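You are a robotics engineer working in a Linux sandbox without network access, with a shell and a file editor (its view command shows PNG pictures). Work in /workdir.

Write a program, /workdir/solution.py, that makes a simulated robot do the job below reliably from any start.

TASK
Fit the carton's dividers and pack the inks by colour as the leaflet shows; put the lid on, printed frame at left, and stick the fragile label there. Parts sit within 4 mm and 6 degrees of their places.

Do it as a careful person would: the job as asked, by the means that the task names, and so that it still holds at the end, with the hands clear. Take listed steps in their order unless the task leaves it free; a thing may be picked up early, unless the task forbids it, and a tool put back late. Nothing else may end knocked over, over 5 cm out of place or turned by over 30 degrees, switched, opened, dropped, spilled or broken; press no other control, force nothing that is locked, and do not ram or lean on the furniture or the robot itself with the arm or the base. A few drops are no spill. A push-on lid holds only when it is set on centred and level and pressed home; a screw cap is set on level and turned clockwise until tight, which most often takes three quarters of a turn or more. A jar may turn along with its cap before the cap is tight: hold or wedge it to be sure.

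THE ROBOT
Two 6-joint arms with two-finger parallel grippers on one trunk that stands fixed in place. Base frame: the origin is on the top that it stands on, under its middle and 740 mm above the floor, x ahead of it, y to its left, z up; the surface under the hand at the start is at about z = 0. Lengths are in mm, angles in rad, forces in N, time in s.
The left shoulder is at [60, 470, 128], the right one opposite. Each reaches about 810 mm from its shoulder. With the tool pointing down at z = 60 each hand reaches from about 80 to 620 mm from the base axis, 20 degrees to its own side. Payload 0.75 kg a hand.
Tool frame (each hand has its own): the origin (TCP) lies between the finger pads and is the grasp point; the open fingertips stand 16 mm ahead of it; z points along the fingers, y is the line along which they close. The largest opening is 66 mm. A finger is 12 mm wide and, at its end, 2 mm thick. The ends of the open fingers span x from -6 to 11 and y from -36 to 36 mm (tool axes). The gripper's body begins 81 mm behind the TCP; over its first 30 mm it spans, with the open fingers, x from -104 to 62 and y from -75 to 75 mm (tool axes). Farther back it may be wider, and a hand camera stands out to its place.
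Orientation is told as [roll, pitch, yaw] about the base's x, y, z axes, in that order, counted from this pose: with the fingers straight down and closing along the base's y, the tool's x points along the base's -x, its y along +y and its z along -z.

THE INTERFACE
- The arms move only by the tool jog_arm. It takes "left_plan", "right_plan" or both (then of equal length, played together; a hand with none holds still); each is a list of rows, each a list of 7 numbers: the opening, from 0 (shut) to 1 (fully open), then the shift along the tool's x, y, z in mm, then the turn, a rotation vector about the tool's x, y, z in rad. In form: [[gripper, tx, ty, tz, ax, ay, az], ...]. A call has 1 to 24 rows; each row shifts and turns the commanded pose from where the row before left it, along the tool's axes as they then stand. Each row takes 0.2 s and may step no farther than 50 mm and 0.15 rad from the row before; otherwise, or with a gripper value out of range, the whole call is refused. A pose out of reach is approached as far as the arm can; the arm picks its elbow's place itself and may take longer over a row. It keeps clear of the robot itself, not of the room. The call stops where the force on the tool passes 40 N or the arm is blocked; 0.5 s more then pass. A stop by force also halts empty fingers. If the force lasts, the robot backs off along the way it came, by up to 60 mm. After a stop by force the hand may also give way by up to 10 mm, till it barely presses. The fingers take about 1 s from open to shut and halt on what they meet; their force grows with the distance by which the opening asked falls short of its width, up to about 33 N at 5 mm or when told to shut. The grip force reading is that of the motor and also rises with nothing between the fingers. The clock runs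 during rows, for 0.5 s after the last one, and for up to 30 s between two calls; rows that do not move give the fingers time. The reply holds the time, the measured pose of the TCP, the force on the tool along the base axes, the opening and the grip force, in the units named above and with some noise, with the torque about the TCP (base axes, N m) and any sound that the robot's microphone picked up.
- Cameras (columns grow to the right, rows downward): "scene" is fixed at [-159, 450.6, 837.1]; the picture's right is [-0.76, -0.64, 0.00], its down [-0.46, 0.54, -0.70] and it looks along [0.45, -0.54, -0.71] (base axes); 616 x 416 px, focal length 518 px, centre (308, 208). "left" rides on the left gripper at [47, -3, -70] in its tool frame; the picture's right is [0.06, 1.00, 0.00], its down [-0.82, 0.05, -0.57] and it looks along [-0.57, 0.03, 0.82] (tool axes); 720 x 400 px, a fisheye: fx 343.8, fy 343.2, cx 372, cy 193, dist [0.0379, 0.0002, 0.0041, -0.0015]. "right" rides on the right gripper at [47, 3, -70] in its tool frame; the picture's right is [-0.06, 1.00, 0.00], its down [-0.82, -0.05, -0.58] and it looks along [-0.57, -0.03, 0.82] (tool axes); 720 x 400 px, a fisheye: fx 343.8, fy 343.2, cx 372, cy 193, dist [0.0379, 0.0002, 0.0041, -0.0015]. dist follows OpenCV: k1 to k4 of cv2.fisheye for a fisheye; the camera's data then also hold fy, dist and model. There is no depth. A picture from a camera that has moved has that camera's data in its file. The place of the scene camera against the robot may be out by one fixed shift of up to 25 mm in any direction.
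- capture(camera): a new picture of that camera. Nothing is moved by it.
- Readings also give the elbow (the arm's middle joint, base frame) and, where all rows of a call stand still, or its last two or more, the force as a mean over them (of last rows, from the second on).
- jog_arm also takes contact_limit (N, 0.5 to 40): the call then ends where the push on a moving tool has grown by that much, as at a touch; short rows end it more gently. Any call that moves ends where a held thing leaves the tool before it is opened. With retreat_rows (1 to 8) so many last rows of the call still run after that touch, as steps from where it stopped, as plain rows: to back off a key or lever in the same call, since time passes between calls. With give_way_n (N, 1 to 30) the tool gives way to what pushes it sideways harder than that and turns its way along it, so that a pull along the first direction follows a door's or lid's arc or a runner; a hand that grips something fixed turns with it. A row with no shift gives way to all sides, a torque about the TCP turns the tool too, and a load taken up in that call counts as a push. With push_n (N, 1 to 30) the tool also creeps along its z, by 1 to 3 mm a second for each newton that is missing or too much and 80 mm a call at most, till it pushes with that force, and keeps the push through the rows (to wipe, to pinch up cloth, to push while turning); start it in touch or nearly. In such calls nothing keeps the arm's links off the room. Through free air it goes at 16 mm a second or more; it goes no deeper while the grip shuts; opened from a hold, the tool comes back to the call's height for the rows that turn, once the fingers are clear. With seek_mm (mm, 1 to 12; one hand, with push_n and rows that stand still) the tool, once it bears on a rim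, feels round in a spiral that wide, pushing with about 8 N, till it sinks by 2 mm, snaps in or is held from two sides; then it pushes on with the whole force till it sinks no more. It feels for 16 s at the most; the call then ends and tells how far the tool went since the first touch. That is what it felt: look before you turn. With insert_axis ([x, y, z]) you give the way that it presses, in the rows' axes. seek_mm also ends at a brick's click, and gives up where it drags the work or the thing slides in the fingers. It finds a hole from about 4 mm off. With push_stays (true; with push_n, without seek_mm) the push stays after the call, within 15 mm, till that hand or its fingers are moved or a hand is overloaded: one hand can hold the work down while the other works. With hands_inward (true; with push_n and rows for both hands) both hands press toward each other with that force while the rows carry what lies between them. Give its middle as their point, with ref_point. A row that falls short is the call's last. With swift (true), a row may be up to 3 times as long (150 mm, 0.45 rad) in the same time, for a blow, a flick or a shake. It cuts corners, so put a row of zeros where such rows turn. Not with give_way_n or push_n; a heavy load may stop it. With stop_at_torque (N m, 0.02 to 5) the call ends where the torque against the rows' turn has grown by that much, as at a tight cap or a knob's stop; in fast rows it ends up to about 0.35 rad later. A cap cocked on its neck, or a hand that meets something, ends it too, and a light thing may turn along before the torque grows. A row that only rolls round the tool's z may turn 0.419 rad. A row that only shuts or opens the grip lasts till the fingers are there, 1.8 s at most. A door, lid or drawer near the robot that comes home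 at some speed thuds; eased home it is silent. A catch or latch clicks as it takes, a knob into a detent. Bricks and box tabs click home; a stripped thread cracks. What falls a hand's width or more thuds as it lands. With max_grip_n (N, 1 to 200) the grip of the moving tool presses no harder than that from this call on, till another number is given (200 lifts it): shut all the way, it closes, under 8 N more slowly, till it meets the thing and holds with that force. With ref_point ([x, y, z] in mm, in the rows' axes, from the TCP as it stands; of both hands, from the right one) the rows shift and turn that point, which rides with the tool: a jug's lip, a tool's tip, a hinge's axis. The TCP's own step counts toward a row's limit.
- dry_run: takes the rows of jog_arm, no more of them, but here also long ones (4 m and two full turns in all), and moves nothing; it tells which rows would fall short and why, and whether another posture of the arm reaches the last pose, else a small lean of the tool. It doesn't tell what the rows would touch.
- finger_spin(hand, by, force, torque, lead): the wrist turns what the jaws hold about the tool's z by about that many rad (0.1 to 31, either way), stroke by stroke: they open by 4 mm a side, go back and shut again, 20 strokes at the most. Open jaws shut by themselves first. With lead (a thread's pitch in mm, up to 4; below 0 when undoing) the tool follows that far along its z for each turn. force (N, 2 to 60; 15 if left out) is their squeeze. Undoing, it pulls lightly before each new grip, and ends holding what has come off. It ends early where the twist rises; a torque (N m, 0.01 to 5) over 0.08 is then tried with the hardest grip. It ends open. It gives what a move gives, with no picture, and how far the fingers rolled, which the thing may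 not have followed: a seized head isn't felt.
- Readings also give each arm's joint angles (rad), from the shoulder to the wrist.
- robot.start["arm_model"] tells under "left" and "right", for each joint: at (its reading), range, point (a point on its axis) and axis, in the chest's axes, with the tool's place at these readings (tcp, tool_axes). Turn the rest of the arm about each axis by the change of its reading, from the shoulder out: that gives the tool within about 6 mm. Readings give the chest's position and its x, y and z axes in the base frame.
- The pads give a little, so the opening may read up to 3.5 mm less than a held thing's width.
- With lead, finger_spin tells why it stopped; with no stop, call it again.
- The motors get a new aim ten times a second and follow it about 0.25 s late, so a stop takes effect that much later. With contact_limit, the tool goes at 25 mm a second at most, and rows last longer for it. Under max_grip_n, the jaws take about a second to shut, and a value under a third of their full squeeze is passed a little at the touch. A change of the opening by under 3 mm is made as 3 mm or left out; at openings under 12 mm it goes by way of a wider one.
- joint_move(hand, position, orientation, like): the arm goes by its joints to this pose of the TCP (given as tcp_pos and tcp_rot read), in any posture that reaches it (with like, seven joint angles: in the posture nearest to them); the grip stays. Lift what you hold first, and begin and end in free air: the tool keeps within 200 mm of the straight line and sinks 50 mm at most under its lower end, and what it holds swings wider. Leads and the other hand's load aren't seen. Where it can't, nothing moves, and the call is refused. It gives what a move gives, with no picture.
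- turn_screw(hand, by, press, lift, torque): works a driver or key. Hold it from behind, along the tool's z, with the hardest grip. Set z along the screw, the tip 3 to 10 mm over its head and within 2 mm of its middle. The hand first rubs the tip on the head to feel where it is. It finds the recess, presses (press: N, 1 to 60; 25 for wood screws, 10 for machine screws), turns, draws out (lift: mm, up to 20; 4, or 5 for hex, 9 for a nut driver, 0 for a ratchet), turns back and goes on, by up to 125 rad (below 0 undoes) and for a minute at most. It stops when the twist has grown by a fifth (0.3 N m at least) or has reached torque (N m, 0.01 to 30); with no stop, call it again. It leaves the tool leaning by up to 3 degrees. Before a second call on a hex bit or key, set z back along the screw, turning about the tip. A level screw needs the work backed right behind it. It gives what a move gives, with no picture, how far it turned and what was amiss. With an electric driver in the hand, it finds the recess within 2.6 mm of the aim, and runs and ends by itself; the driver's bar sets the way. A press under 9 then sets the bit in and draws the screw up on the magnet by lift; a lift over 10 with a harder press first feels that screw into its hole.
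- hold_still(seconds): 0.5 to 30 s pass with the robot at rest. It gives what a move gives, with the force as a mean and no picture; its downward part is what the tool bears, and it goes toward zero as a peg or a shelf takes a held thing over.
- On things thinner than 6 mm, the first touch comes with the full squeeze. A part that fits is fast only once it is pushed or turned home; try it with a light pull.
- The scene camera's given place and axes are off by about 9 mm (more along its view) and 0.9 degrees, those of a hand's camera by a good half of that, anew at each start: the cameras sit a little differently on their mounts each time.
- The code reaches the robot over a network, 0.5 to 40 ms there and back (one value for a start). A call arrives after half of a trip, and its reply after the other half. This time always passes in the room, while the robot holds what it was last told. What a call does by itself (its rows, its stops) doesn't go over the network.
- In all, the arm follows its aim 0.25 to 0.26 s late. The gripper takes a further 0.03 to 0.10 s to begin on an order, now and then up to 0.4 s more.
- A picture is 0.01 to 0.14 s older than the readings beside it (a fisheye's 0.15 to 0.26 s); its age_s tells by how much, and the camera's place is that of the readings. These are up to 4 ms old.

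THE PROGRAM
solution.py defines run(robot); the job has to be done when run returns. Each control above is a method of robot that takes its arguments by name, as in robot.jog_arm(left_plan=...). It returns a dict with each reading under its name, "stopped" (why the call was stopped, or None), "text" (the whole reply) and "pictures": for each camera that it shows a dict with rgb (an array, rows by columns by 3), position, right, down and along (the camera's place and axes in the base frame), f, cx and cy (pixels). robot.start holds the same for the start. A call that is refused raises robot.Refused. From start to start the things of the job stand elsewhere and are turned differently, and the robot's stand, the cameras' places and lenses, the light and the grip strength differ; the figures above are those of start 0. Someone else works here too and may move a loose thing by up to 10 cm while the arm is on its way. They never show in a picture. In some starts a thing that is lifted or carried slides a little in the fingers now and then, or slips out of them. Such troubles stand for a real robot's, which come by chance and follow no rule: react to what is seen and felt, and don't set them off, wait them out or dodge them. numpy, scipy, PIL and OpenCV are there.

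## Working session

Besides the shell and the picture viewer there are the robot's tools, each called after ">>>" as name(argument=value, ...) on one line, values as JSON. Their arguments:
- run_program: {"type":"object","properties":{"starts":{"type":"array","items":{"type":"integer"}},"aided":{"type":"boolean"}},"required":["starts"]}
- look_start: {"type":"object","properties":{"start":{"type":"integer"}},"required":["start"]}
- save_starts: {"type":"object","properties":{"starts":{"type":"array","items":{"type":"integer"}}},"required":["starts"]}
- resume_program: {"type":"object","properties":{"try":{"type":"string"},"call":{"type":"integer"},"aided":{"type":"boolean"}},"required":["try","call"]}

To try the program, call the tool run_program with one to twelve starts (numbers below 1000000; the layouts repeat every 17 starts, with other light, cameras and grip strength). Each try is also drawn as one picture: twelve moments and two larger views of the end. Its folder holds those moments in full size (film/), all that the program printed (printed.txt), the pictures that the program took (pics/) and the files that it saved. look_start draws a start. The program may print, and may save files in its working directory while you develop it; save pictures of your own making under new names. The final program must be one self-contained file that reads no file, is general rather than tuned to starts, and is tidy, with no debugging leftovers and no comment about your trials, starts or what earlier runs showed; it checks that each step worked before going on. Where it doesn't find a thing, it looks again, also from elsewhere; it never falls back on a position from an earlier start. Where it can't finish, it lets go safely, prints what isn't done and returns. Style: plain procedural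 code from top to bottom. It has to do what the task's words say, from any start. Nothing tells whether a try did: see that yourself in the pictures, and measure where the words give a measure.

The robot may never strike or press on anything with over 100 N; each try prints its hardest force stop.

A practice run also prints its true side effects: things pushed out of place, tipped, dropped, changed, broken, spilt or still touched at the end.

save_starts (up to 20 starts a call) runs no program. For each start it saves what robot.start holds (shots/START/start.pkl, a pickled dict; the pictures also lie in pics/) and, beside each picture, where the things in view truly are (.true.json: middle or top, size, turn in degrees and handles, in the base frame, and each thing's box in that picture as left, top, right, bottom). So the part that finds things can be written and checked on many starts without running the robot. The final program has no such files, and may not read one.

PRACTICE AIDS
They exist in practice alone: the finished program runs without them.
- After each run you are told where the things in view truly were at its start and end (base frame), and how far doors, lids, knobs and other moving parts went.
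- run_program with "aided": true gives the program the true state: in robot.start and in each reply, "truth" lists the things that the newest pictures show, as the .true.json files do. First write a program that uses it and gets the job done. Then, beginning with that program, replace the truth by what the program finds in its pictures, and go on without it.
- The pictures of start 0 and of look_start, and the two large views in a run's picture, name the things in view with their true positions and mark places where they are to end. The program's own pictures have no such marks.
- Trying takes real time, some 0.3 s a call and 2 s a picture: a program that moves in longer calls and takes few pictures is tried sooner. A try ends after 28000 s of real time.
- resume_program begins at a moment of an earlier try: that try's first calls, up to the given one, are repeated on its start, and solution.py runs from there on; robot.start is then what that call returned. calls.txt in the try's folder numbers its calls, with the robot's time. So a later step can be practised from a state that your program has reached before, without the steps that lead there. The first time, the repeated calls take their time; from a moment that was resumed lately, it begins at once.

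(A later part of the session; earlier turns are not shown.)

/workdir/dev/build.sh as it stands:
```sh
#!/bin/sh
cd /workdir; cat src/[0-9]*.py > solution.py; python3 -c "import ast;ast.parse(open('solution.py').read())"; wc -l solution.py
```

```bash
cd /workdir && cat src/00_head.py src/10_arm.py
```

```text
"""Packs eight ink bottles into a carton with dividers, puts the lid on and sticks the fragile label on it.

The hands first photograph the table from several sides. The edges of the things in these pictures give
both the things' places and the errors of the arms' readings. Every step then looks again from close by.
Poses are 4 x 4 matrices in mm; a thing's own frame lies at the middle of its foot, x along its length.
"""
import cv2
import numpy as np
from numpy.linalg import inv, norm
from scipy.linalg import block_diag
from scipy.optimize import least_squares
from scipy.spatial.transform import Rotation

# The robot.
SIDE = {"left": -1, "right": 1}
OTHER = {"left": "right", "right": "left"}
SHOULDER = {hand: np.array([60.0, -470.0 * side, 128.0]) for hand, side in SIDE.items()}
ELBOW_OFFSET, LINK, HAND, REACH = 59.55, 300.0, 199.8, 592.0
JOINT_LOW = np.array([-2.9, -1.7, 0.5, -2.9, -1.7, -2.95])
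JOINT_HIGH = np.array([2.9, 1.17, 2.95, 2.9, 2.1, 2.95])
ERROR_SPREAD = np.repeat([7, 0.015, 0.015, 0.05, 5, 0.004], 3)
CAMERA_PLACE = {hand: (47.25, 2.75 * side, -69.8) for hand, side in SIDE.items()}
CAMERA_TURN = {hand: Rotation.from_matrix(np.transpose([[-0.06 * side, 0.998, 0], [-0.817, -0.049 * side, -0.575],
                                                        [-0.574, -0.035 * side, 0.818]])).as_rotvec()
               for hand, side in SIDE.items()}
FULL_OPENING = 66.0
PAD = np.array([2.5, 0.0, 8.0])
# One finger in the tool frame, y counted from its pad: its silhouette, the rim of what it hides, and balls that hold it.
FINGER = np.array([[16.5, 20.7, -27.5], [8.46, 0.15, 15.5], [-1.63, 0, 14.9], [-19.7, 5.05, -35]])
FINGER_RIM = np.array([[24, 130, -37], [21, 24, -37], [9, -0.3, 16], [-2, -0.5, 15], [-23, 5.5, -45], [-30, 7.5, -65]])
FINGER_BALLS = np.array([[3, 1, 11, 4], [3, 4, 0, 7], [0, 9, -18, 13], [14, 16, -42, 16], [-14, 16, -42, 16],
                         [0, 18, -65, 26]])
BODY_BALLS = np.array([[0, 55, -96, 24], [0, -55, -96, 24], [0, 0, -100, 36], [55, 0, -84, 30], [-82, 0, -105, 28],
                       [0, 0, -150, 45], [0, 0, -200, 45]])

# The things. Plan: rectangles (x, y, length, width) that show their colour at the heights in levels. Bodies: blocks
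# (x, y, length, width, rounding, height) to keep clear of. Width: where the fingers take it. Rise: the first, straight
# lift. Carry: the hand's height on the way. Way in: shifts along it, heights and tilts that lead into its seat.
CARTON, LID, LABEL = (189, 93, 55), (198, 102, 50), (46, 74, 0.3)
PITCH, FLOOR, LID_SEAT, CAP_RADIUS, MIDDLE = 45.0, 3.0, 34.0, 11.7, 46.0
FAR_EDGE = 560.0
SET_DOWN, INTO_CELL = [(0, 48, 0), (0, 14, 0)], [(0, 92, 0), (0, 57, 0), (0, 34, 0)]
KINDS = {
    "carton": dict(plan=[(0, 0, 189, 93)], levels=(2, 53), cell=4, period=180, foot=3, view=250, width=3, squeeze=12,
                   rise=10, carry=142, way_in=SET_DOWN,
                   bodies=[(0, 0, 189, 93, 0, 3), (-93, 0, 3, 93, 0, 55), (93, 0, 3, 93, 0, 55),
                           (0, -45, 189, 3, 0, 55), (0, 45, 189, 3, 0, 55)]),
    "long divider": dict(plan=[(0, 0, 181, 3)], levels=(19, 39), cell=3, period=180, foot=6, view=200, width=3,
                         squeeze=25, rise=20, carry=145, bodies=[(0, 0, 181, 3, 0, 46)],
                         way_in=[(0, 100, 0.2), (0, 72, 0.2), (0, 56, 0.2), (-3, 53, 0.12), (-6, 49, 0.05), (-8, 42, 0.02)]),
    "short divider": dict(plan=[(0, 0, 85, 3)], levels=(19, 39), cell=3, period=180, foot=6, view=170, width=3,
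                          squeeze=25, rise=20, carry=145, bodies=[(0, 0, 85, 3, 0, 46)],
                          way_in=[(0, 90, 0), (0, 56, 0)]),
    "bottle": dict(plan=[(0, 0, 16, 16)], levels=(63, 75), cell=2.5, period=1, foot=0, view=160, width=23.5, squeeze=25,
                   rise=10, carry=172, way_in=INTO_CELL, bodies=[(0, 0, 0, 0, 19, 54), (0, 0, 0, 0, 12, 78)]),
    "lid": dict(plan=[(0, 0, 198, 102)], levels=(3, 48), cell=4, period=180, foot=0, view=250, width=10, squeeze=33,
                rise=10, carry=174, way_in=[(0, 61, 0), (0, 26, 0)], bodies=[(0, 0, 198, 102, 0, 50), (0, 0, 64, 10, 0, 75)]),
    "label": dict(plan=[(0, 0, 46, 74)], levels=(0,), cell=2, period=180, foot=75.3, view=160, width=0.3, squeeze=25,
                  rise=45, carry=190, way_in=[(0, 35, 0), (0, 0, 0)], bodies=[(0, 0, 46, 74, 0, 1)]),
    "rack": dict(plan=[(0, 0, 181, 3), (0, -38, 85, 3), (0, -76, 85, 3), (0, -114, 85, 3)], levels=(9, 39), cell=4,
                 period=360, foot=6, bodies=[(0, -57, 60, 145, 0, 15)]),
    "mat": dict(plan=[(0, 0, 245, 150)], levels=(3,), cell=4, period=180, foot=0, covered=0,
                bodies=[(0, 0, 245, 150, 0, 3)]),
    "feeder": dict(bodies=[(0, 0, 120, 118, 0, 75)]),
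    "trunk": dict(bodies=[(0, 0, 0, 0, 58, 70), (0, 0, 0, 0, 40, 900), (60, 470, 0, 0, 70, 170),
                          (60, -470, 0, 0, 70, 170)]),
    "guard": dict(bodies=[(60, 470, 0, 0, 120, 100), (60, -470, 0, 0, 120, 100)]),
}
# The zones round its shoulders that the robot keeps its hands out of.
GUARD = {"kind": "guard", "pose": np.eye(4)}
# Where a thing is aimed when it has come down on a rim: a little off its seat, to one side after another.
SIDESTEPS = [(0, 0), (0, 0), (0, 0), (0, 1.8), (0, -1.8), (1.8, 0), (-1.8, 0)]

# The leaflet, seen from the carton's printed side: the inks from left to right, and the middle of the lid's frame.
BACK_ROW, FRONT_ROW = ("green", "blue", "red", "yellow"), ("red", "yellow", "green", "blue")
CELLS = [((k - 1.5) * PITCH, y * PITCH, row[k]) for row, y in ((BACK_ROW, 0.5), (FRONT_ROW, -0.5)) for k in (3, 2, 1, 0)]
FRAME_X = -66.2

# Colours: hue, its range, saturations, values; and the mixes of red, green and blue that bring out an edge.
TABLE_COLOUR = np.array([123.0, 154.0, 134.0])
COLOURS = {"card": (35, 22, (0.2, 0.78), (30, 400)), "white": (0, 180, (0, 0.12), (120, 500)),
           "navy": (212, 25, (0.15, 0.7), (20, 130)), "red": (0, 16, (0.25, 1), (70, 500)),
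           "green": (138, 20, (0.36, 1), (60, 500)), "blue": (212, 18, (0.3, 1), (85, 500)),
           "yellow": (64, 21, (0.3, 1), (85, 500)), "black": (0, 180, (0, 0.16), (0, 110)),
           "glass": (0, 180, (0.4, 1), (0, 500)), "pale": (0, 180, (0, 0.16), (85, 500)),
           "tinted": (0, 180, (0.13, 1), (0, 500))}
CARD, BRIGHT, WHITE = np.array([[1, 0, -1], [0.7, 0.4, 0.1], [1, -0.9, 0.5]])
INK = {"red": np.array([1, -0.5, -0.5]), "green": np.array([-0.8, 1.1, -0.3]),
       "blue": np.array([-0.8, -0.1, 1]), "yellow": np.array([0.6, 0.6, -1])}

# Places, headings and leans of the hands for the first pictures.
SURVEY = {"left": [(190, 400, 260, 0, 0), (350, 280, 230, 0, 0), (170, 190, 260, -0.3, 0.15), (220, 50, 210, 0, 0),
                   (330, 60, 220, 1.4, 0), (300, 220, 230, -1.57, 0.1), (400, 130, 200, -2.5, 0), (300, 270, 180, -1.45, 0.7)],
          "right": [(190, -400, 260, 0, 0), (390, -470, 230, 0, 0), (330, -330, 260, -1.4, 0), (350, -230, 230, 0, 0),
                    (170, -190, 260, 0.3, 0.15), (220, -50, 210, 0, 0), (330, -60, 220, -1.4, 0), (300, -220, 230, 1.57, 0.1),
                    (400, -130, 200, 2.5, 0), (400, -330, 230, 2.7, 0), (300, -470, 250, 2.6, 0), (300, -270, 180, 1.45, 0.7)]}
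UP = np.array([0.0, 0.0, 1.0])

world, arms, things = {}, {}, []


class Stuck(Exception):
    """The job cannot go on."""


class Slipped(Exception):
    """A hand has lost what it held."""
# ---------------------------------------------------------------- poses and kinematics

def pose(place=(0, 0, 0), turn=(0, 0, 0)):
    """4 x 4 matrix from a position and a rotation vector."""
    m = np.eye(4)
    m[:3, :3] = cv2.Rodrigues(np.array(turn, float))[0]
    m[:3, 3] = place
    return m


def twist(m):
    """Position and rotation vector of a 4 x 4 matrix."""
    return np.r_[m[:3, 3], Rotation.from_matrix(m[:3, :3]).as_rotvec()]


def upright(x, y, z, yaw=0.0):
    return pose((x, y, z), (0, 0, yaw))


def raised(m, height):
    return pose((0, 0, height)) @ m


def heading(m):
    return np.arctan2(m[1, 0], m[0, 0])


def distance(a, b):
    """How far two poses lie apart, a turn counting by what it moves 60 mm from its axis."""
    return norm(twist(inv(a) @ b) * (1, 1, 1, 60, 60, 60))


def wrapped(angle, period=2 * np.pi):
    return (angle + period / 2) % period - period / 2


def carried(m, points):
    return np.asarray(points) @ m[:3, :3].T + m[:3, 3]


def pointing(place, yaw, lean=0.0):
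    """Tool pose with the fingers down, the camera facing yaw and the fingers leant that way."""
    return upright(*place, yaw) @ pose(turn=(0, np.pi - lean, 0))


def forward(hand, q):
    upper = pose(SHOULDER[hand], (0, 0, q[0])) @ pose(turn=(0, q[1], 0))
    fore = upper @ pose((ELBOW_OFFSET, 0, LINK), (0, q[2], 0)) @ pose((0, 0, LINK), (0, 0, q[3]))
    return fore @ pose(turn=(0, q[4], 0)) @ pose((0, 0, HAND), (0, 0, q[5]))


def inverse(hand, tool, near):
    """Joint angles for a tool pose, with the wrist in the posture nearest to the given angles."""
    x, y, z = tool[:3, 3] - HAND * tool[:3, 2] - SHOULDER[hand]
    upper, kink = np.hypot(ELBOW_OFFSET, LINK), np.arctan2(ELBOW_OFFSET, LINK)
    bend = np.arccos(np.clip((x * x + y * y + z * z - upper ** 2 - LINK ** 2) / (2 * upper * LINK), -1, 1))
    lift = np.arctan2(np.hypot(x, y), z) - np.arctan2(LINK * np.sin(bend), upper + LINK * np.cos(bend))
    arm = [np.arctan2(y, x), lift - kink, bend + kink]
    m = (pose(turn=(0, 0, arm[0])) @ pose(turn=(0, lift + bend, 0))).T @ tool
    sign = 1 if m[0, 2] * np.cos(near[3]) + m[1, 2] * np.sin(near[3]) > 0 else -1
    return np.r_[arm, np.arctan2(sign * m[1, 2], sign * m[0, 2]), sign * np.arccos(np.clip(m[2, 2], -1, 1)),
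                 np.arctan2(sign * m[2, 1], -sign * m[2, 0])]


def within_limits(q):
    return bool(np.all((q > JOINT_LOW) & (q < JOINT_HIGH)))


def joints(hand):
    """The arm's joint angles as the motors read them."""
    reply, side = world["reply"], SIDE[hand]
    tool = pose(reply[hand + "_tcp_pos"], Rotation.from_euler("xyz", reply[hand + "_tcp_rot"]).as_rotvec())
    near = np.array(reply[hand + "_joint angles"])[[0, 1, 3, 4, 5, 6]] * [side, 1, 1, side, 1, side]
    return inverse(hand, tool @ pointing((0, 0, 0), 0), near)


def base_error(hand, errors):
    return pose(SHOULDER[hand] + errors[12:15], errors[15:18]) @ pose(-SHOULDER[hand])


def true_tool(hand, q, errors):
    """Where the tool truly is at these readings. Errors: camera mount, joint zeros, arm base; six each."""
    return base_error(hand, errors) @ forward(hand, q + errors[6:12])


def mount(hand, errors):
    """The camera's pose in the tool frame."""
    return pose(errors[:3]) @ pose(CAMERA_PLACE[hand], errors[3:6]) @ pose(turn=CAMERA_TURN[hand])


def tool_now(hand):
    return true_tool(hand, joints(hand), arms[hand]["errors"])


def readings_for(hand, tool, near=np.zeros(6)):
    """The joint readings at which the tool truly has this pose."""
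    errors = arms[hand]["errors"]
    return inverse(hand, inv(base_error(hand, errors)) @ tool, near) - errors[6:12]


# ---------------------------------------------------------------- moving

def lead(hand, q, way):
    """How far the joints' aim has to lie beyond q, against sag and against friction in the way they go."""
    tool = forward(hand, q)
    reach = np.hypot(*(tool[:2, 3] - 130 * tool[:2, 2] - SHOULDER[hand][:2]))
    sag = np.array([0, 0.038 * reach, 10, 0, 0, 0])
    friction = np.array([4.5, 0.025 * reach, 8, 3, 3, 4])
    return (friction * way - sag) / 1000


def drive(hand, path, learn=1.0):
    """Takes the arm through these joint readings, and tells whether it got to the end without a stop. A joint
    does not turn back for a trifle. The share learn of the miss at the end is allowed for from then on."""
    arm, rows, stopped = arms[hand], [], None
    for q in path:
        going = np.abs(q - arm["at"]) > np.where((q - arm["at"]) * arm["way"] < 0, 0.003, 0.0004)
        arm["way"], arm["at"] = np.where(going, np.sign(q - arm["at"]), arm["way"]), np.where(going, q, arm["at"])
        aim = forward(hand, arm["at"] + lead(hand, arm["at"], arm["way"]))
        rows += [[arm["opening"] / FULL_OPENING, *step.tolist()] for step in short_steps(twist(inv(arm["aim"]) @ aim))]
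        arm["aim"] = aim
    while rows and not stopped:
        world["reply"] = world["robot"].jog_arm(**{hand + "_plan": rows[:24]})
        rows, stopped = rows[24:], world["reply"]["stopped"]
    if stopped:
        log("STOP", hand, stopped[:150])
        arm["way"], learn = np.zeros(6), 1.0
    take_bearings(hand, learn)
    if arm["holds"] and ("left the tool" in str(stopped) or world["reply"][hand + "_opening"] < 0.4 * arm["holds"]["width"] - 0.3):
        raise Slipped(hand)
    return not stopped


def take_bearings(hand, share=1.0):
    """Draws the reckoned place of the joints, and of their aim, toward what the motors read."""
    arm = arms[hand]
    arm["at"] = arm["at"] + share * (joints(hand) - arm["at"])
    arm["aim"] = forward(hand, arm["at"] + lead(hand, arm["at"], arm["way"]))


def swing(hand, q):
    """Goes to these readings in a move by joints, which alone takes the wrist through its straight posture.
    Tells whether the robot found a way."""
    tool, side, robot = forward(hand, q) @ pointing((0, 0, 0), 0), SIDE[hand], world["robot"]
    try:
        world["reply"] = robot.joint_move(
            hand=hand, position=tool[:3, 3].tolist(), orientation=Rotation.from_matrix(tool[:3, :3]).as_euler("xyz").tolist(),
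            like=np.insert(q * [side, 1, 1, side, 1, side], 2, 0).tolist())
    except robot.Refused:
        log("NOTE refused swing", hand, q)
        return False
    arms[hand]["way"] = np.sign(q - arms[hand]["at"])
    take_bearings(hand)
    return True


def short_steps(row):
    """A shift and turn, cut into steps that the robot takes."""
    count = int(max(norm(row[:3]) / 48, norm(row[3:]) / 0.145)) + 1
    marks = [pose(*np.split(row * k / count, 2)) for k in range(count + 1)]
    return [twist(inv(a) @ b) for a, b in zip(marks, marks[1:])]


def ease(hand):
    """Takes the push off a tool that bears on something."""
    arms[hand].update(at=joints(hand), way=np.zeros(6))
    drive(hand, [joints(hand)], 0)


def rows_needed(start, end, step):
    change = twist(inv(start) @ end)
    return max(norm(change[:3]) / step, norm(change[3:]) / 0.11)


def straight(start, end, step):
    count, change = int(rows_needed(start, end, step)) + 1, twist(inv(start) @ end)
    return [start @ pose(*np.split(change * k / count, 2)) for k in range(1, count + 1)]


def postures(hand, tools, q):
    """The readings q, and those for the tool poses that follow on, each in the posture of the one before."""
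    path = [q]
    for tool in tools:
        path.append(readings_for(hand, tool, path[-1]))
    return path


def follow(hand, tools, learn=1.0):
    """Takes the tool through these poses and lets it come to rest."""
    path = postures(hand, tools, joints(hand))
    return drive(hand, path[1:] + path[-1:], learn)


def slide(hand, target, step=20, learn=1.0):
    """Moves the tool along a straight line."""
    return follow(hand, straight(tool_now(hand), target, step), learn)


def approach(hand, start, end, learn=0.7):
    """Goes on from one pose to another by short steps, which in free air bring the tool ever closer to that line.
    Tells whether it got there without coming down on something."""
    stops = [start] + straight(start, end, 12)
    for a, b in zip(stops, stops[1:]):
        if not follow(hand, straight(a, b, 5), learn) or tool_now(hand)[2, 3] - b[2, 3] > 6:
            return False
    return True


def lifted(hand, tool, height):
    """The pose raised to at least that height, and drawn in toward the shoulder as far as that needs."""
    tool = raised(tool, max(0, height - tool[2, 3]))
    wrist = tool[:3, 3] - HAND * tool[:3, 2] - SHOULDER[hand]
    excess = max(0, 1 - np.sqrt(REACH ** 2 - wrist[2] ** 2) / norm(wrist[:2]))
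    return pose((*-excess * wrist[:2], 0)) @ tool


def hand_balls(tool, opening=FULL_OPENING):
    """Centres and radii of balls that hold the hand."""
    fingers = FINGER_BALLS + (0, opening / 2, 0, 0)
    balls = np.vstack([fingers, fingers * (1, -1, 1, 1), BODY_BALLS])
    return carried(tool, balls[:, :3]), balls[:, 3]


def hand_gap(tool, other_tool, opening=FULL_OPENING):
    (centres, radii), (other_centres, _) = hand_balls(tool, opening), hand_balls(other_tool, opening)
    return np.min(norm(centres[:, None] - other_centres, axis=2) - radii[:, None] - radii)


def route(hand, target, height):
    """Joint readings that lead up, across at that height with all joints turning evenly, and down to a pose.
    The wrist turns over only if it would otherwise meet a limit on the way down."""
    up, *downs = (postures(hand, straight(tool, lifted(hand, tool, height), 25), readings_for(hand, tool, near))
                  for tool, near in ((tool_now(hand), joints(hand)), (target, np.zeros(6)), (target, np.full(6, np.pi))))
    down = max(downs, key=lambda path: all(map(within_limits, path)))
    marks = [forward(hand, q) for q in np.linspace(up[-1], down[-1], 11)]
    count = int(10 * max(rows_needed(a, b, 32) for a, b in zip(marks, marks[1:]))) + 2
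    across = [readings_for(hand, lifted(hand, true_tool(hand, q, arms[hand]["errors"]), height), q)
              for q in np.linspace(up[-1], down[-1], count)]
    return up[1:] + [np.clip(q, JOINT_LOW, JOINT_HIGH) for q in across[1:-1]] + down[::-1]


def take_route(hand, path):
    stretched = [k for k, q in enumerate(path[:-1]) if abs(q[4]) < 0.15]
    if stretched:
        drive(hand, path[:stretched[0]])
        path = path[stretched[-1] + 1:]
        path = path[next((k for k, q in enumerate(path[:6]) if swing(hand, q)), 0):]
    drive(hand, path + path[-1:])


def park(hand):
    take_route(hand, route(hand, pointing((230, -430 * SIDE[hand], 260), 0), 200))


def travel(hand, target, height=140, make_way=True):
    """Takes the tool to a pose by way of that height, and tells whether it got there. If the other hand is in
    the way, that one makes way, or else this one goes round by its resting place."""
    for again in (False, True):
        tools = [true_tool(hand, q, arms[hand]["errors"]) for q in route(hand, target, height)]
        if again or min(hand_gap(tool, tool_now(OTHER[hand])) for tool in tools) < (30 if make_way else 10):
            park(OTHER[hand] if make_way else hand)
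        take_route(hand, route(hand, target, height))
        if distance(tool_now(hand), target) < 25:
            return True
        log("NOTE short of target", hand, twist(inv(target) @ tool_now(hand)), joints(hand), world["reply"]["text"].split("\n")[-2:])
    return False


def set_fingers(hand, opening, **options):
    """Opens or shuts the fingers, and gives the opening that they come to."""
    arms[hand]["opening"] = opening
    row = [opening / FULL_OPENING, 0, 0, 0, 0, 0, 0]
    world["reply"] = world["robot"].jog_arm(**{hand + "_plan": [row] * 3}, **options)
    return world["reply"][hand + "_opening"]
```

```bash
cd /workdir && cat src/50_do.py
```

```text
# ---------------------------------------------------------------- taking and putting

def is_still_there(hand, thing):
    """Checks, just before a grip, that the thing has not been moved since it was looked at."""
    shot = watch(OTHER[hand], thing["pose"][:3, 3], 220) if thing["kind"] == "label" else develop(capture(hand))
    keep("hover", shot, thing)
    sighting = sight_at(shot, thing, thing["pose"], 2)
    log("      hover", thing["name"], sighting and ("%.2f %.2f" % (sighting["fit"], sighting["share"]), twist(inv(thing["pose"]) @ standing([sighting], thing["pose"]))[[0, 1, 5]] * (1, 1, 57)))
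    return bool(sighting) and sighting["fit"] > 0.55 and distance(standing([sighting], thing["pose"]), thing["pose"]) < 6


def close_on(plan, check):
    """Brings the open fingers round the thing, with or without a last check, and shuts them. Tells whether they hold it."""
    hand, thing, kind = plan["hand"], plan["thing"], KINDS[plan["thing"]["kind"]]
    target = thing["pose"] @ plan["turn from"] @ plan["grip"]
    ready, arms[hand]["opening"] = target @ pose((0, 0, -33)), gape(thing)
    height = kind["carry"] if thing["kind"] == "label" else 130
    if not travel(hand, ready, height) or (check and not is_still_there(hand, thing)):
        return False
    approach(hand, ready, target)
    miss = twist(inv(target) @ tool_now(hand))
    if np.all(np.abs(miss[:3]) < (4, 5, 5)):
        width = set_fingers(hand, 0, max_grip_n=33 if thing.get("askew") else kind["squeeze"])
        log("take", thing["name"], hand, "mark %.0f lean %.1f" % (plan["mark"], np.arccos(-plan["grip"][2, 2])), width, miss[:3])
        if 0.4 * kind["width"] - 0.3 < width < kind["width"] + 2.5:
            plan.update(held=inv(plan["putting grip"] @ pose((miss[0], 0, miss[2]), (0, miss[4], 0))), width=width)
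            return True
        set_fingers(hand, gape(thing))
    log("NOTE miss", miss)
    slide(hand, ready)
    return False


def take(thing, goal):
    """Grips a thing so that it can be brought to a goal, and lifts it. Gives the plan, with the thing's pose
    in the tool frame."""
    for _ in range(8):
        plan, before, askew = choose(thing, goal), thing["pose"], thing.get("askew")
        if "hand" not in plan and askew:
            break
        if "hand" not in plan:
            move(thing, stopover(thing, goal))
            continue
        hand, target = plan["hand"], before @ plan["turn from"] @ plan["grip"]
        if not askew:
            look_at(hand, thing, SIDE[hand] * 1.2 if thing["kind"] == "label" else heading(target) + np.pi)
            if thing.get("askew"):
                raise Slipped(hand)
        if distance(thing["pose"], before) > 10:
            log("MOVED", thing["name"], before[:2, 3], thing["pose"][:2, 3])
            continue
        if close_on(plan, not askew):
            plan["from"], arms[hand]["holds"] = thing["pose"], plan
            thing.update(holder=None, askew=False)
            slide(hand, raised(tool_now(hand), KINDS[thing["kind"]]["rise"]), 8)
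            return plan
        log("RETAKE", thing["name"])
        thing.setdefault("failed", []).append(target)
        if askew:
            raise Slipped(hand)
    raise Stuck("could not grip the " + thing["name"])


def bring(plan, way, goal):
    """Carries the held thing to where its way into a goal begins. Tells whether it got there."""
    return travel(plan["hand"], way_in(way, goal)[0] @ inv(plan["held"]), KINDS[plan["thing"]["kind"]]["carry"])


def line_up(hand, start, end, tolerance):
    """Comes down from one pose to another, and over again while the tool ends beside it by more than a tolerance
    that grows from try to try. Tells whether the way is free."""
    for again in range(6):
        if again:
            slide(hand, start)
        free = approach(hand, start, end)
        log("      e0", (tool_now(hand) - end)[:3, 3])
        if not free or norm((tool_now(hand) - end)[:2, 3]) < tolerance + 0.2 * again:
            break
    return free


def lower(plan, way, goal):
    """Lowers the held thing into its goal, till it is pressed down there or rests on something else. Gives the height
    at which it stays. A bottle has play in its cell, so once past the rim it is lined up again, and set down lightly."""
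    hand = plan["hand"]
    tools = [place @ inv(plan["held"]) for place in way_in(way, goal) + [raised(goal, -1 if way is INTO_CELL else -7)]]
    free = approach(hand, *tools[:2]) if way is SET_DOWN else line_up(hand, *tools[:2], 1.7)
    for start, end in zip(tools[1:-1], tools[2:-1]):
        free = free and approach(hand, start, end, 0)
    if free and way is INTO_CELL:
        line_up(hand, *tools[-2:], 1.1)
    elif free:
        approach(hand, *tools[-2:], 0)
    height = (tool_now(hand) @ plan["held"] - goal)[2, 3]
    log("   lower", "end", (tool_now(hand) @ plan["held"] - goal)[:2, 3], "height %.1f" % height)
    ease(hand)
    log("      eased", (tool_now(hand) @ plan["held"] - goal)[:3, 3])
    return height


def let_go(hand):
    kind, arms[hand]["holds"] = arms[hand]["holds"]["thing"]["kind"], None
    set_fingers(hand, KINDS[kind]["width"] + 10)
    slide(hand, raised(tool_now(hand), 28))


def put_down(plan, place, turn):
    """Stands the held thing at a place outside the carton, and lets go of it."""
    for sidestep in SIDESTEPS[2:]:
        goal = pose((*sidestep, 0)) @ place @ turn
        if not bring(plan, SET_DOWN, goal):
            raise Stuck("could not put the " + plan["thing"]["name"] + " down")
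        if lower(plan, SET_DOWN, goal) < (10 if "divider" in plan["thing"]["kind"] else 25):
            break
    let_go(plan["hand"])
    put_at(plan["thing"], place)


def recover(hand, thing):
    """Finds a thing that has slipped out of a hand or has got away from it."""
    plan, arms[hand]["holds"] = arms[hand]["holds"], None
    log("SLIPPED", thing["name"], plan and ((tool_now(hand) @ plan["held"])[:3, 3], plan["from"][:3, 3]))
    if plan and thing["kind"] != "label":
        lost_at = tool_now(hand) @ plan["held"]
        put_at(thing, upright(*lost_at[:2, 3], KINDS[thing["kind"]]["foot"], heading(lost_at)))
        world["knocked"] = True
    if thing["kind"] in ("bottle", "lid"):
        find_fallen(thing)
    else:
        look_at(hand, thing, least=0.75)


def move(thing, goal):
    """Stands a thing elsewhere on the table."""
    for _ in range(5):
        try:
            plan = take(thing, goal)
            put_down(plan, goal, plan["turn to"])
        except Slipped as slip:
            recover(slip.args[0], thing)
            continue
        look_at(plan["hand"], thing)
        probe(plan, "done")
        if norm((thing["pose"] - goal)[:2, 3]) < 30 and not thing["askew"]:
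            return
    raise Stuck("could not move the " + thing["name"])


def stand_up(thing):
    """Stands a fallen thing on its foot again, at a place nearby that has room for a leaning hand."""
    places = (free_places(thing, 40) or free_places(thing, 10))[:160:7]
    if not places:
        raise Stuck("no room to stand the " + thing["name"] + " up")
    move(thing, max(places, key=lambda place: choose(thing, place)["mark"]))


# ---------------------------------------------------------------- fitting things in

def measure_held(plan, shot, eye):
    """Finds how a divider or the lid sits in the fingers, where a knock may have turned it. Eye is the tool's pose
    in the camera's frame."""
    thing, best = plan["thing"], None
    if "divider" in thing["kind"]:
        face = grid(np.linspace(-30, 30, 12), np.linspace(12, 30, 4), 0)[..., [0, 2, 1]].reshape(-1, 3)
        shot = likeness(shot, project(shot["lens"], carried(eye @ plan["held"], face)))
        thing = {**thing, "gripped at": inv(plan["held"])[0, 3]}
    for turn in (0, 0.18, -0.18, 0.36, -0.36):
        if quality(best) < 0.65:
            guess = eye @ pose(PAD, (0, turn, 0)) @ pose(-PAD) @ plan["held"]
            best = max(best, sight(shot, thing, guess, (3, 1, 5, 0.01, 0.08, 0.01)), key=quality)
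    log("      in hand %.2f" % quality(best), best and twist(inv(eye @ plan["held"]) @ best["seen_as"]) * (1, 1, 1, 57, 57, 57))
    if quality(best) > 0.5:
        plan["held"] = inv(eye) @ best["seen_as"]


def measure_label(plan, shot, eye):
    """Finds how the label sits in the fingers. On its way it stands out flat, in the plane of the pads."""
    grip, corner = plan["grip"], carried(plan["grip"], PAD)
    level = gripping(corner, np.arctan2(grip[1, 2], grip[0, 2]), np.pi / 2, np.sign(grip[2, 1]) * np.pi / 2)
    sighting = sight(shot, plan["thing"], eye @ inv(level), (5, 5, 3, 0.05, 0.05, 0.08))
    if quality(sighting) < 0.4:
        raise Slipped(plan["hand"])
    off = level @ inv(eye) @ sighting["seen_as"]
    shift = (plan["putting grip"] @ inv(level))[:3, :3] @ (carried(off, corner) - corner)
    log("      in hand %.2f" % quality(sighting), shift, np.degrees(heading(off)), "azimuth", np.arctan2(grip[1, 2], grip[0, 2]))
    plan["held"] = inv(plan["putting grip"]) @ upright(*corner + shift, heading(off)) @ pose(-corner)


def observe(plan, base, attempt):
    """Lets the free hand look at the held thing over its base, and notes where the two truly are.
    Tells whether the base is still about where it was."""
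    hand, kind, before = plan["hand"], plan["thing"]["kind"], base["pose"]
    shot = watch(OTHER[hand], carried(before, UP * 60), 290, attempt)
    keep("watch", shot, base, plan)
    if not refresh(shot, base, 0.45):
        look_at(OTHER[hand], base)
        return False
    seen, shifted = base["pose"], distance(base["pose"], before)
    put_at(base, seen @ plan.setdefault("bias", inv(seen) @ before if shifted < 4 else np.eye(4)))
    if shifted < 12 and kind != "bottle":
        eye = inv(camera(shot)) @ seen @ inv(base["pose"]) @ tool_now(hand)
        probe(plan, "before")
        (measure_label if kind == "label" else measure_held)(plan, shot, eye)
    return shifted < 12


def hover(plan, base, seat):
    """Holds the thing over its seat, wherever the base has got to. Tells whether the hand can go on from there."""
    def reaches():
        return putting_comfort(plan["hand"], plan["thing"], base["pose"] @ seat @ plan["turn to"], inv(plan["held"])) > -125

    for attempt in range(4):
        if not (reaches() and bring(plan, KINDS[plan["thing"]["kind"]]["way_in"], base["pose"] @ seat @ plan["turn to"])):
            break
        if observe(plan, base, attempt):
            return reaches()
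        log("MOVED", base["name"], base["pose"][:2, 3])
    return False


def insert(plan, seat):
    """Lowers the held thing into its seat in the carton, trying again where it comes down on a rim.
    A bottle may have swung in the fingers then, so it is soon given up to be gripped anew."""
    carton, is_bottle = world["carton"], plan["thing"]["kind"] == "bottle"
    for sidestep in SIDESTEPS[:2] if is_bottle else SIDESTEPS:
        if not hover(plan, carton, seat):
            break
        probe(plan, "over")
        goal = pose((*sidestep, 0)) @ carton["pose"] @ seat @ plan["turn to"]
        if lower(plan, KINDS[plan["thing"]["kind"]]["way_in"], goal) < (15 if is_bottle else 9):
            return True
        log("BLOCKED", plan["thing"]["name"])
        probe(plan, "blocked")
        slide(plan["hand"], raised(tool_now(plan["hand"]), 25), 8)
    return False


def is_seated(hand, thing, base, within=4, degrees=6):
    """Whether the thing is seen within so many mm and degrees of its seat; in doubt the hand looks from other sides.
    It can't lie below its seat, nor can a divider shift along its length. A cap is too small to tell its height."""
    top, yaw = UP * KINDS[thing["kind"]]["bodies"][-1][5], heading(tool_now(hand)) + np.pi
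    spread = (0.1 if "divider" in thing["kind"] else 2, 2, 0.5 if thing["kind"] == "bottle" else 5, 0.03, 0.03, 0.02)
    for turn in (0, 1.2, -1.2):
        shot = look_at(hand, base, yaw + turn)
        keep("seated", shot, thing)
        expected = inv(camera(shot)) @ thing["pose"]
        sighting = sight(shot, thing, expected, spread)
        log("      seated %.2f" % quality(sighting), sighting and twist(inv(expected) @ sighting["seen_as"]) * (1, 1, 1, 57, 57, 57), sighting and carried(inv(expected) @ sighting["seen_as"], top) - top)
        if quality(sighting) > 0.55 and thing["holder"]:
            off = inv(expected) @ sighting["seen_as"]
            x, y, z = carried(off, top) - top
            if max(np.hypot(x, y), z) < within and norm(twist(off)[3:]) < np.radians(degrees):
                return True
        log("NOTE doubt", thing["name"])
    return False


def fit_in(thing, seat):
    """Brings a thing to its seat in the carton, and checks that it sits there. Gives up a bottle that has fallen."""
    carton = world["carton"]
    for within in (3.1, 3.4, 3.7, 4, 4, 4, 4):
        if thing["kind"] == "bottle" and (thing.get("askew") or world.get("knocked")):
            return False
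        if thing.get("askew"):
            stand_up(thing)
            find_fallen(thing)
        try:
            hand = choose(thing, carton["pose"] @ seat).get("hand", "left")
            if carton["seen by"] != hand:
                look_at(hand, carton)
            plan = take(thing, carton["pose"] @ seat)
            if not insert(plan, seat):
                log("NOTE put back", thing["name"])
                put_down(plan, plan["from"], plan["turn from"])
                continue
        except Slipped as slip:
            recover(slip.args[0], thing)
            continue
        let_go(plan["hand"])
        thing.update(holder=carton, seat=seat @ plan["turn to"])
        put_at(carton, carton["pose"])
        seated = is_seated(plan["hand"], thing, thing if thing["kind"] == "lid" else carton, within)
        probe(plan, "done")
        if seated:
            return True
        log("UNSEATED", thing["name"])
    raise Stuck("could not fit the " + thing["name"])


def square_dividers():
    """A falling bottle can turn a short divider in its slot. Shutting the fingers on it sets it square again."""
    for short in [thing for thing in things if thing["kind"] == "short divider"]:
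        plan = choose(short, short["pose"])
        for _ in range(3):
            if "hand" not in plan or is_seated(plan["hand"], short, world["carton"], degrees=3.5):
                break
            log("NOTE square")
            if close_on(plan, False):
                arms[plan["hand"]]["holds"] = plan
                let_go(plan["hand"])
    truth_dump(short)


def pack_inks():
    """Fills the cells as the leaflet shows. A bottle that has fallen over on the table waits till the others have made
    room round it; one that has fallen on the carton is taken off at once."""
    bottles = [thing for thing in things if thing["kind"] == "bottle"]
    seats = [(colour, upright(x, y, FLOOR)) for x, y, colour in CELLS]
    for _ in range(40):
        ready = [(i, k) for i, (colour, _) in enumerate(seats) for k, bottle in enumerate(bottles)
                 if bottle["colour"] == colour and not bottle.get("askew")]
        on_top = [bottle for bottle in bottles if is_over(middle_of(bottle), world["carton"], 22)]
        if on_top:
            stand_up(on_top[0])
        elif world.pop("knocked", False):
            square_dividers()
        elif not ready:
            find_fallen(bottles[0])
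            stand_up(bottles[0])
        elif fit_in(bottles[ready[0][1]], seats[ready[0][0]][1]):
            del seats[ready[0][0]], bottles[ready[0][1]]
        if not seats:
            return
    raise Stuck("could not pack the " + bottles[0]["name"])
```

```bash
cd /workdir && cat src/60_label.py src/90_run.py src/95_dev.py; cmp solution.py dev/sol_038.py && echo same
```

```text
# ---------------------------------------------------------------- the label

def fingertip(point, yaw, lean):
    """Tool pose with the lower corner of the shut fingers' tip at that point."""
    return pointing(point, yaw, lean) @ pose((-8, 0, -15.5))


def pressing(hand, frame, spots, leans, other_tool):
    """The handiest tool poses, all turned alike, for pressing on these spots of a frame beside the other tool."""
    others = apart_from(world["label"])
    ways = [[frame @ fingertip((x, y, 0), yaw, lean) for x, y in spots]
            for yaw in np.radians(np.arange(0, 360, 30)) for lean in leans]
    return max(ways, key=lambda tools: min(comfort(hand, raised(tool, 10), 0, others) + min(hand_gap(tool, other_tool, 6), 25)
                                           for tool in tools))


def press(hand, tool):
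    """Sets the shut fingertips down at a pose, and leaves them pressing there."""
    arms[hand]["opening"] = 0
    if not travel(hand, raised(tool, 35), 150, make_way=False):
        raise Stuck("could not press on the lid")
    approach(hand, raised(tool, 35), raised(tool, 12))
    slide(hand, raised(tool, -8), 4, 0)
    log("   pin", hand, (tool_now(hand) - tool)[:3, 3], joints(hand))


def lay_label():
    """Takes the label from its feeder and holds it down in the lid's frame. Gives the plan."""
    label, lid = world["label"], world["lid"]
    for _ in range(3):
        try:
            plan = take(label, label_goal(lid))
            probe(plan, "lifted")
            if not hover(plan, lid, inv(lid["pose"]) @ label_goal(lid)):
                break
            line_up(plan["hand"], *(place @ inv(plan["held"]) for place in way_in(KINDS["label"]["way_in"], label_goal(lid))), 1.1)
            return plan
        except Slipped as slip:
            recover(slip.args[0], label)
    raise Stuck("could not bring the label to the lid")


def rub_down(place):
    """The left hand presses the label on all over, while the right one keeps the lid from tipping."""
    spots = sorted(((x, y) for x in (-14, 0, 14) for y in range(-30, 31, 15)), key=lambda spot: np.hypot(*spot))
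    hold, = pressing("right", place, [(60 - FRAME_X, 0)], (0.6, 0.8), place @ fingertip((14, 0, 0), 0, 0.2))
    dabs = pressing("left", place, spots, (0.15, 0.35), hold)
    press("right", hold)
    press("left", dabs[0])
    for last, dab in zip(dabs, dabs[1:]):
        follow("left", [raised(last, z) for z in (3, 14)], 0)
        slide("left", raised(dab, 14))
        follow("left", [raised(dab, z) for z in (7, 0, -7, -7)], 0)
    for hand in SIDE:
        slide(hand, raised(tool_now(hand), 35))


def stick_label():
    """One hand lays the label in the lid's frame and the other pins it while the first lets go; then it is pressed on."""
    label, lid, plan = world["label"], world["lid"], lay_label()
    hand, helper, goal, tool = plan["hand"], OTHER[plan["hand"]], label_goal(lid), tool_now(plan["hand"])
    del world["feeder"]["holder"]
    log("   laid", twist(inv(goal) @ tool @ plan["held"]) * (1, 1, 1, 57, 57, 57))
    pin, = pressing(helper, goal, [(-0.5 * carried(plan["grip"], PAD)[0], 10)], (0.35, 0.55), tool)
    press(helper, pin)
    log("   pinned", twist(inv(goal) @ tool_now(hand) @ plan["held"]) * (1, 1, 1, 57, 57, 57))
    arms[hand]["holds"] = None
    set_fingers(hand, 6)
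    back = -tool[:3, 2] * (1, 1, 0) / norm(tool[:2, 2])
    slide(hand, pose(32 * back + UP) @ tool, 3, 0)
    slide(hand, pose(50 * back + 50 * UP) @ tool)
    slide(helper, raised(pin, 25))
    label.update(pose=goal, holder=lid, seat=inv(lid["pose"]) @ goal)
    park(helper)
    park(hand)
    rub_down(goal)
    seated = is_seated("left", label, lid)
    probe(plan, "done")
    if not seated:
        raise Stuck("the label does not sit in its frame")


# ---------------------------------------------------------------- the job

def survey():
    for shift in (0, 20, -20):
        shots = take_pictures(shift)
        dump("survey", shots)
        try:
            return read_table(shots)
        except Stuck as trouble:
            print("Looking again;", trouble)
    raise Stuck("the things of the job were not all found")


def pack(undone):
    """Does the job step by step, and strikes each step off the list."""
    survey()
    log("survey", world["dbg"])
    checkpoint("survey")
    carton, lid = world["carton"], world["lid"]
    move(carton, carton_goal())
    long, *shorts = [thing for thing in things if "divider" in thing["kind"]]
    fit_in(long, upright(0, 0, FLOOR))
    for short, x in zip(shorts, (PITCH, 0, -PITCH)):
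        fit_in(short, upright(x, 0, FLOOR, np.pi / 2))
    undone.remove("dividers")
    checkpoint("dividers")
    pack_inks()
    undone.remove("inks")
    checkpoint("bottles")
    truth_dump()
    fit_in(lid, upright(0, 0, LID_SEAT))
    things[:] = apart_from(carton) + [lid]
    undone.remove("lid")
    checkpoint("lid")
    stick_label()
    undone.remove("label")


def clear_away(robot):
    """Puts back whatever a hand still holds, and takes both hands out of the way."""
    for hand in sorted(SIDE, key=lambda hand: not arms[hand]["holds"]):
        try:
            plan = arms[hand]["holds"]
            if plan:
                put_down(plan, plan["from"], plan["turn from"])
            park(hand)
        except (Stuck, Slipped, robot.Refused):
            print("The", hand, "hand could not be cleared away.")


def run(robot):
    dev_start(robot)
    world.update(robot=robot, reply=robot.start)
    for hand in SIDE:
        arms[hand] = {"errors": np.zeros(18), "gain": np.float32(1), "opening": FULL_OPENING, "holds": None,
                      "at": np.zeros(6), "way": np.zeros(6)}
        take_bearings(hand)
    undone = ["dividers", "inks", "lid", "label"]
    try:
        clear_away(robot)
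        pack(undone)
    except (Stuck, Slipped, robot.Refused) as trouble:
        print("Not done:", ", ".join(undone), "-", trouble)
        log("STUCK", trouble)
    clear_away(robot)
    truth_dump()


# ---- DEV ONLY
import pickle, signal, time, copy
def dev_start(robot):
    signal.alarm(9000)
    np.set_printoptions(precision=1, suppress=True, linewidth=200)
    world["calls"] = 0
def log(*a):
    if "reply" in world and "robot" in world:
        with open("log.txt", "a") as f:
            print("%5.0f" % world["reply"].get("clock", 0), *a, file=f)
def checkpoint(name):
    log("CHECK", name)
    pickle.dump(({k: v for k, v in world.items() if k not in ("robot", "reply")}, arms, things), open("state_%s.pkl" % name, "wb"))
NAMES = {"carton": "shallow carton", "lid": "carton lid", "label": "fragile label"}
def dump(name, data):
    data = {"shots": [dict(s, pic=s["lens"]) for s in data], "truth": world["robot"].start.get("truth")}
    pickle.dump(data, open("data.pkl", "wb"))
def keep(tag, shot, thing, plan=None):
    world["calls"] += 1
    pickle.dump(dict(shot={k: v for k, v in shot.items() if k not in ("image", "free")}, tag=tag, arms=arms, things=things, thing=thing, plan=plan,
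                     tool=plan and tool_now(plan["hand"]), clock=world["reply"]["clock"]), open("k%03d_%s.pkl" % (world["calls"], tag), "wb"))
def truth_now():
    if not world["robot"].start.get("truth"):
        return []
    if world.get("tclock") != world["reply"]["clock"]:
        world["truth"], world["tclock"] = world["robot"].capture(camera="scene").get("truth") or [], world["reply"]["clock"]
    return world["truth"]
def truth_dump(thing=None):
    T = truth_now()
    C = [t for t in T if t["name"] == "shallow carton"]
    if thing:
        U = [t for t in T if t["name"].startswith(NAMES.get(thing["kind"], thing["name"])) and (thing["kind"] != "bottle" or t["tilt"] > 3 or norm(t["centre"] - middle_of(thing)) < 40)]
        off = C[0]["centre"] - carried(world["carton"]["pose"], UP * 27.5) if C else 0
        return log("   TRUE", [(t["centre"] - off, round(t["yaw"] - (C[0]["yaw"] + 90 if C and "div" in t["name"] else 0)), t["tilt"]) for t in U])
    for t in T:
        if any(k in t["name"] for k in ("ink b", "divider", "carton", "label")):
            log("T", t["name"], t["centre"], t["yaw"], t["tilt"])
def probe(plan, tag):
    T = truth_now()
    if not T:
        return
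    thing, hand = plan["thing"], plan["hand"]
    est = thing["pose"] if tag == "done" else tool_now(hand) @ plan["held"]
    name = NAMES.get(thing["kind"], thing["name"])
    U = [t for t in T if t["name"].startswith(name)]
    C = [t for t in T if t["name"] == "shallow carton"]
    if not U:
        return log("   ", tag, "not in view")
    u = min(U, key=lambda t: norm(carried(est, UP * t["size"][2] / 2) - t["centre"]))
    d = u["centre"] - carried(est, UP * u["size"][2] / 2)
    c = C[0]["centre"] - carried(world["carton"]["pose"], UP * 27.5) if C else np.zeros(3)
    log("   ", tag, "true-est", d - c, "yaw %.0f" % (0 if "ink" in name else wrapped(u["yaw"] - np.degrees(heading(est)), 180)), "tilt", u["tilt"], "| carton", c)

real_run = globals().get("run")
def run(robot):
    import traceback
    try:
        real_run(robot)
    except Exception as e:
        log("STUCK crash", repr(e)[:200]); log(traceback.format_exc()); print("CRASH", repr(e)[:80])
same
```

```bash
cd /workdir && sh dev/build.sh && cmp solution.py dev/sol_038.py; timeout 400 python3 dev/mock.py 5 2>&1 | tail -5; timeout 150 python3 dev/z12.py 2>&1 | tail -5; df -h . | tail -1
```

```text
1660 solution.py
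5 721s [] [l hand/carton lid -4@651 rub_down] [r hand/carton lid -4@610 stick_label]
NOTE square
NOTE askew red ink bottle 5 fit 3.00 [ 465.31 -528.17   19.  ] tilt 90
NOTE askew blue ink bottle 5 fit 3.00 [ 161.27 -128.75   19.  ] tilt 9
NOTE askew red ink bottle 5 fit 3.00 [ 465.31 -528.17   19.  ] tilt 90
NOTE askew carton lid 5 fit 3.00 [532.31 140.32  42.26] tilt 17 yaw 15
/dev/vda        252G   16G   66G  19% /
```

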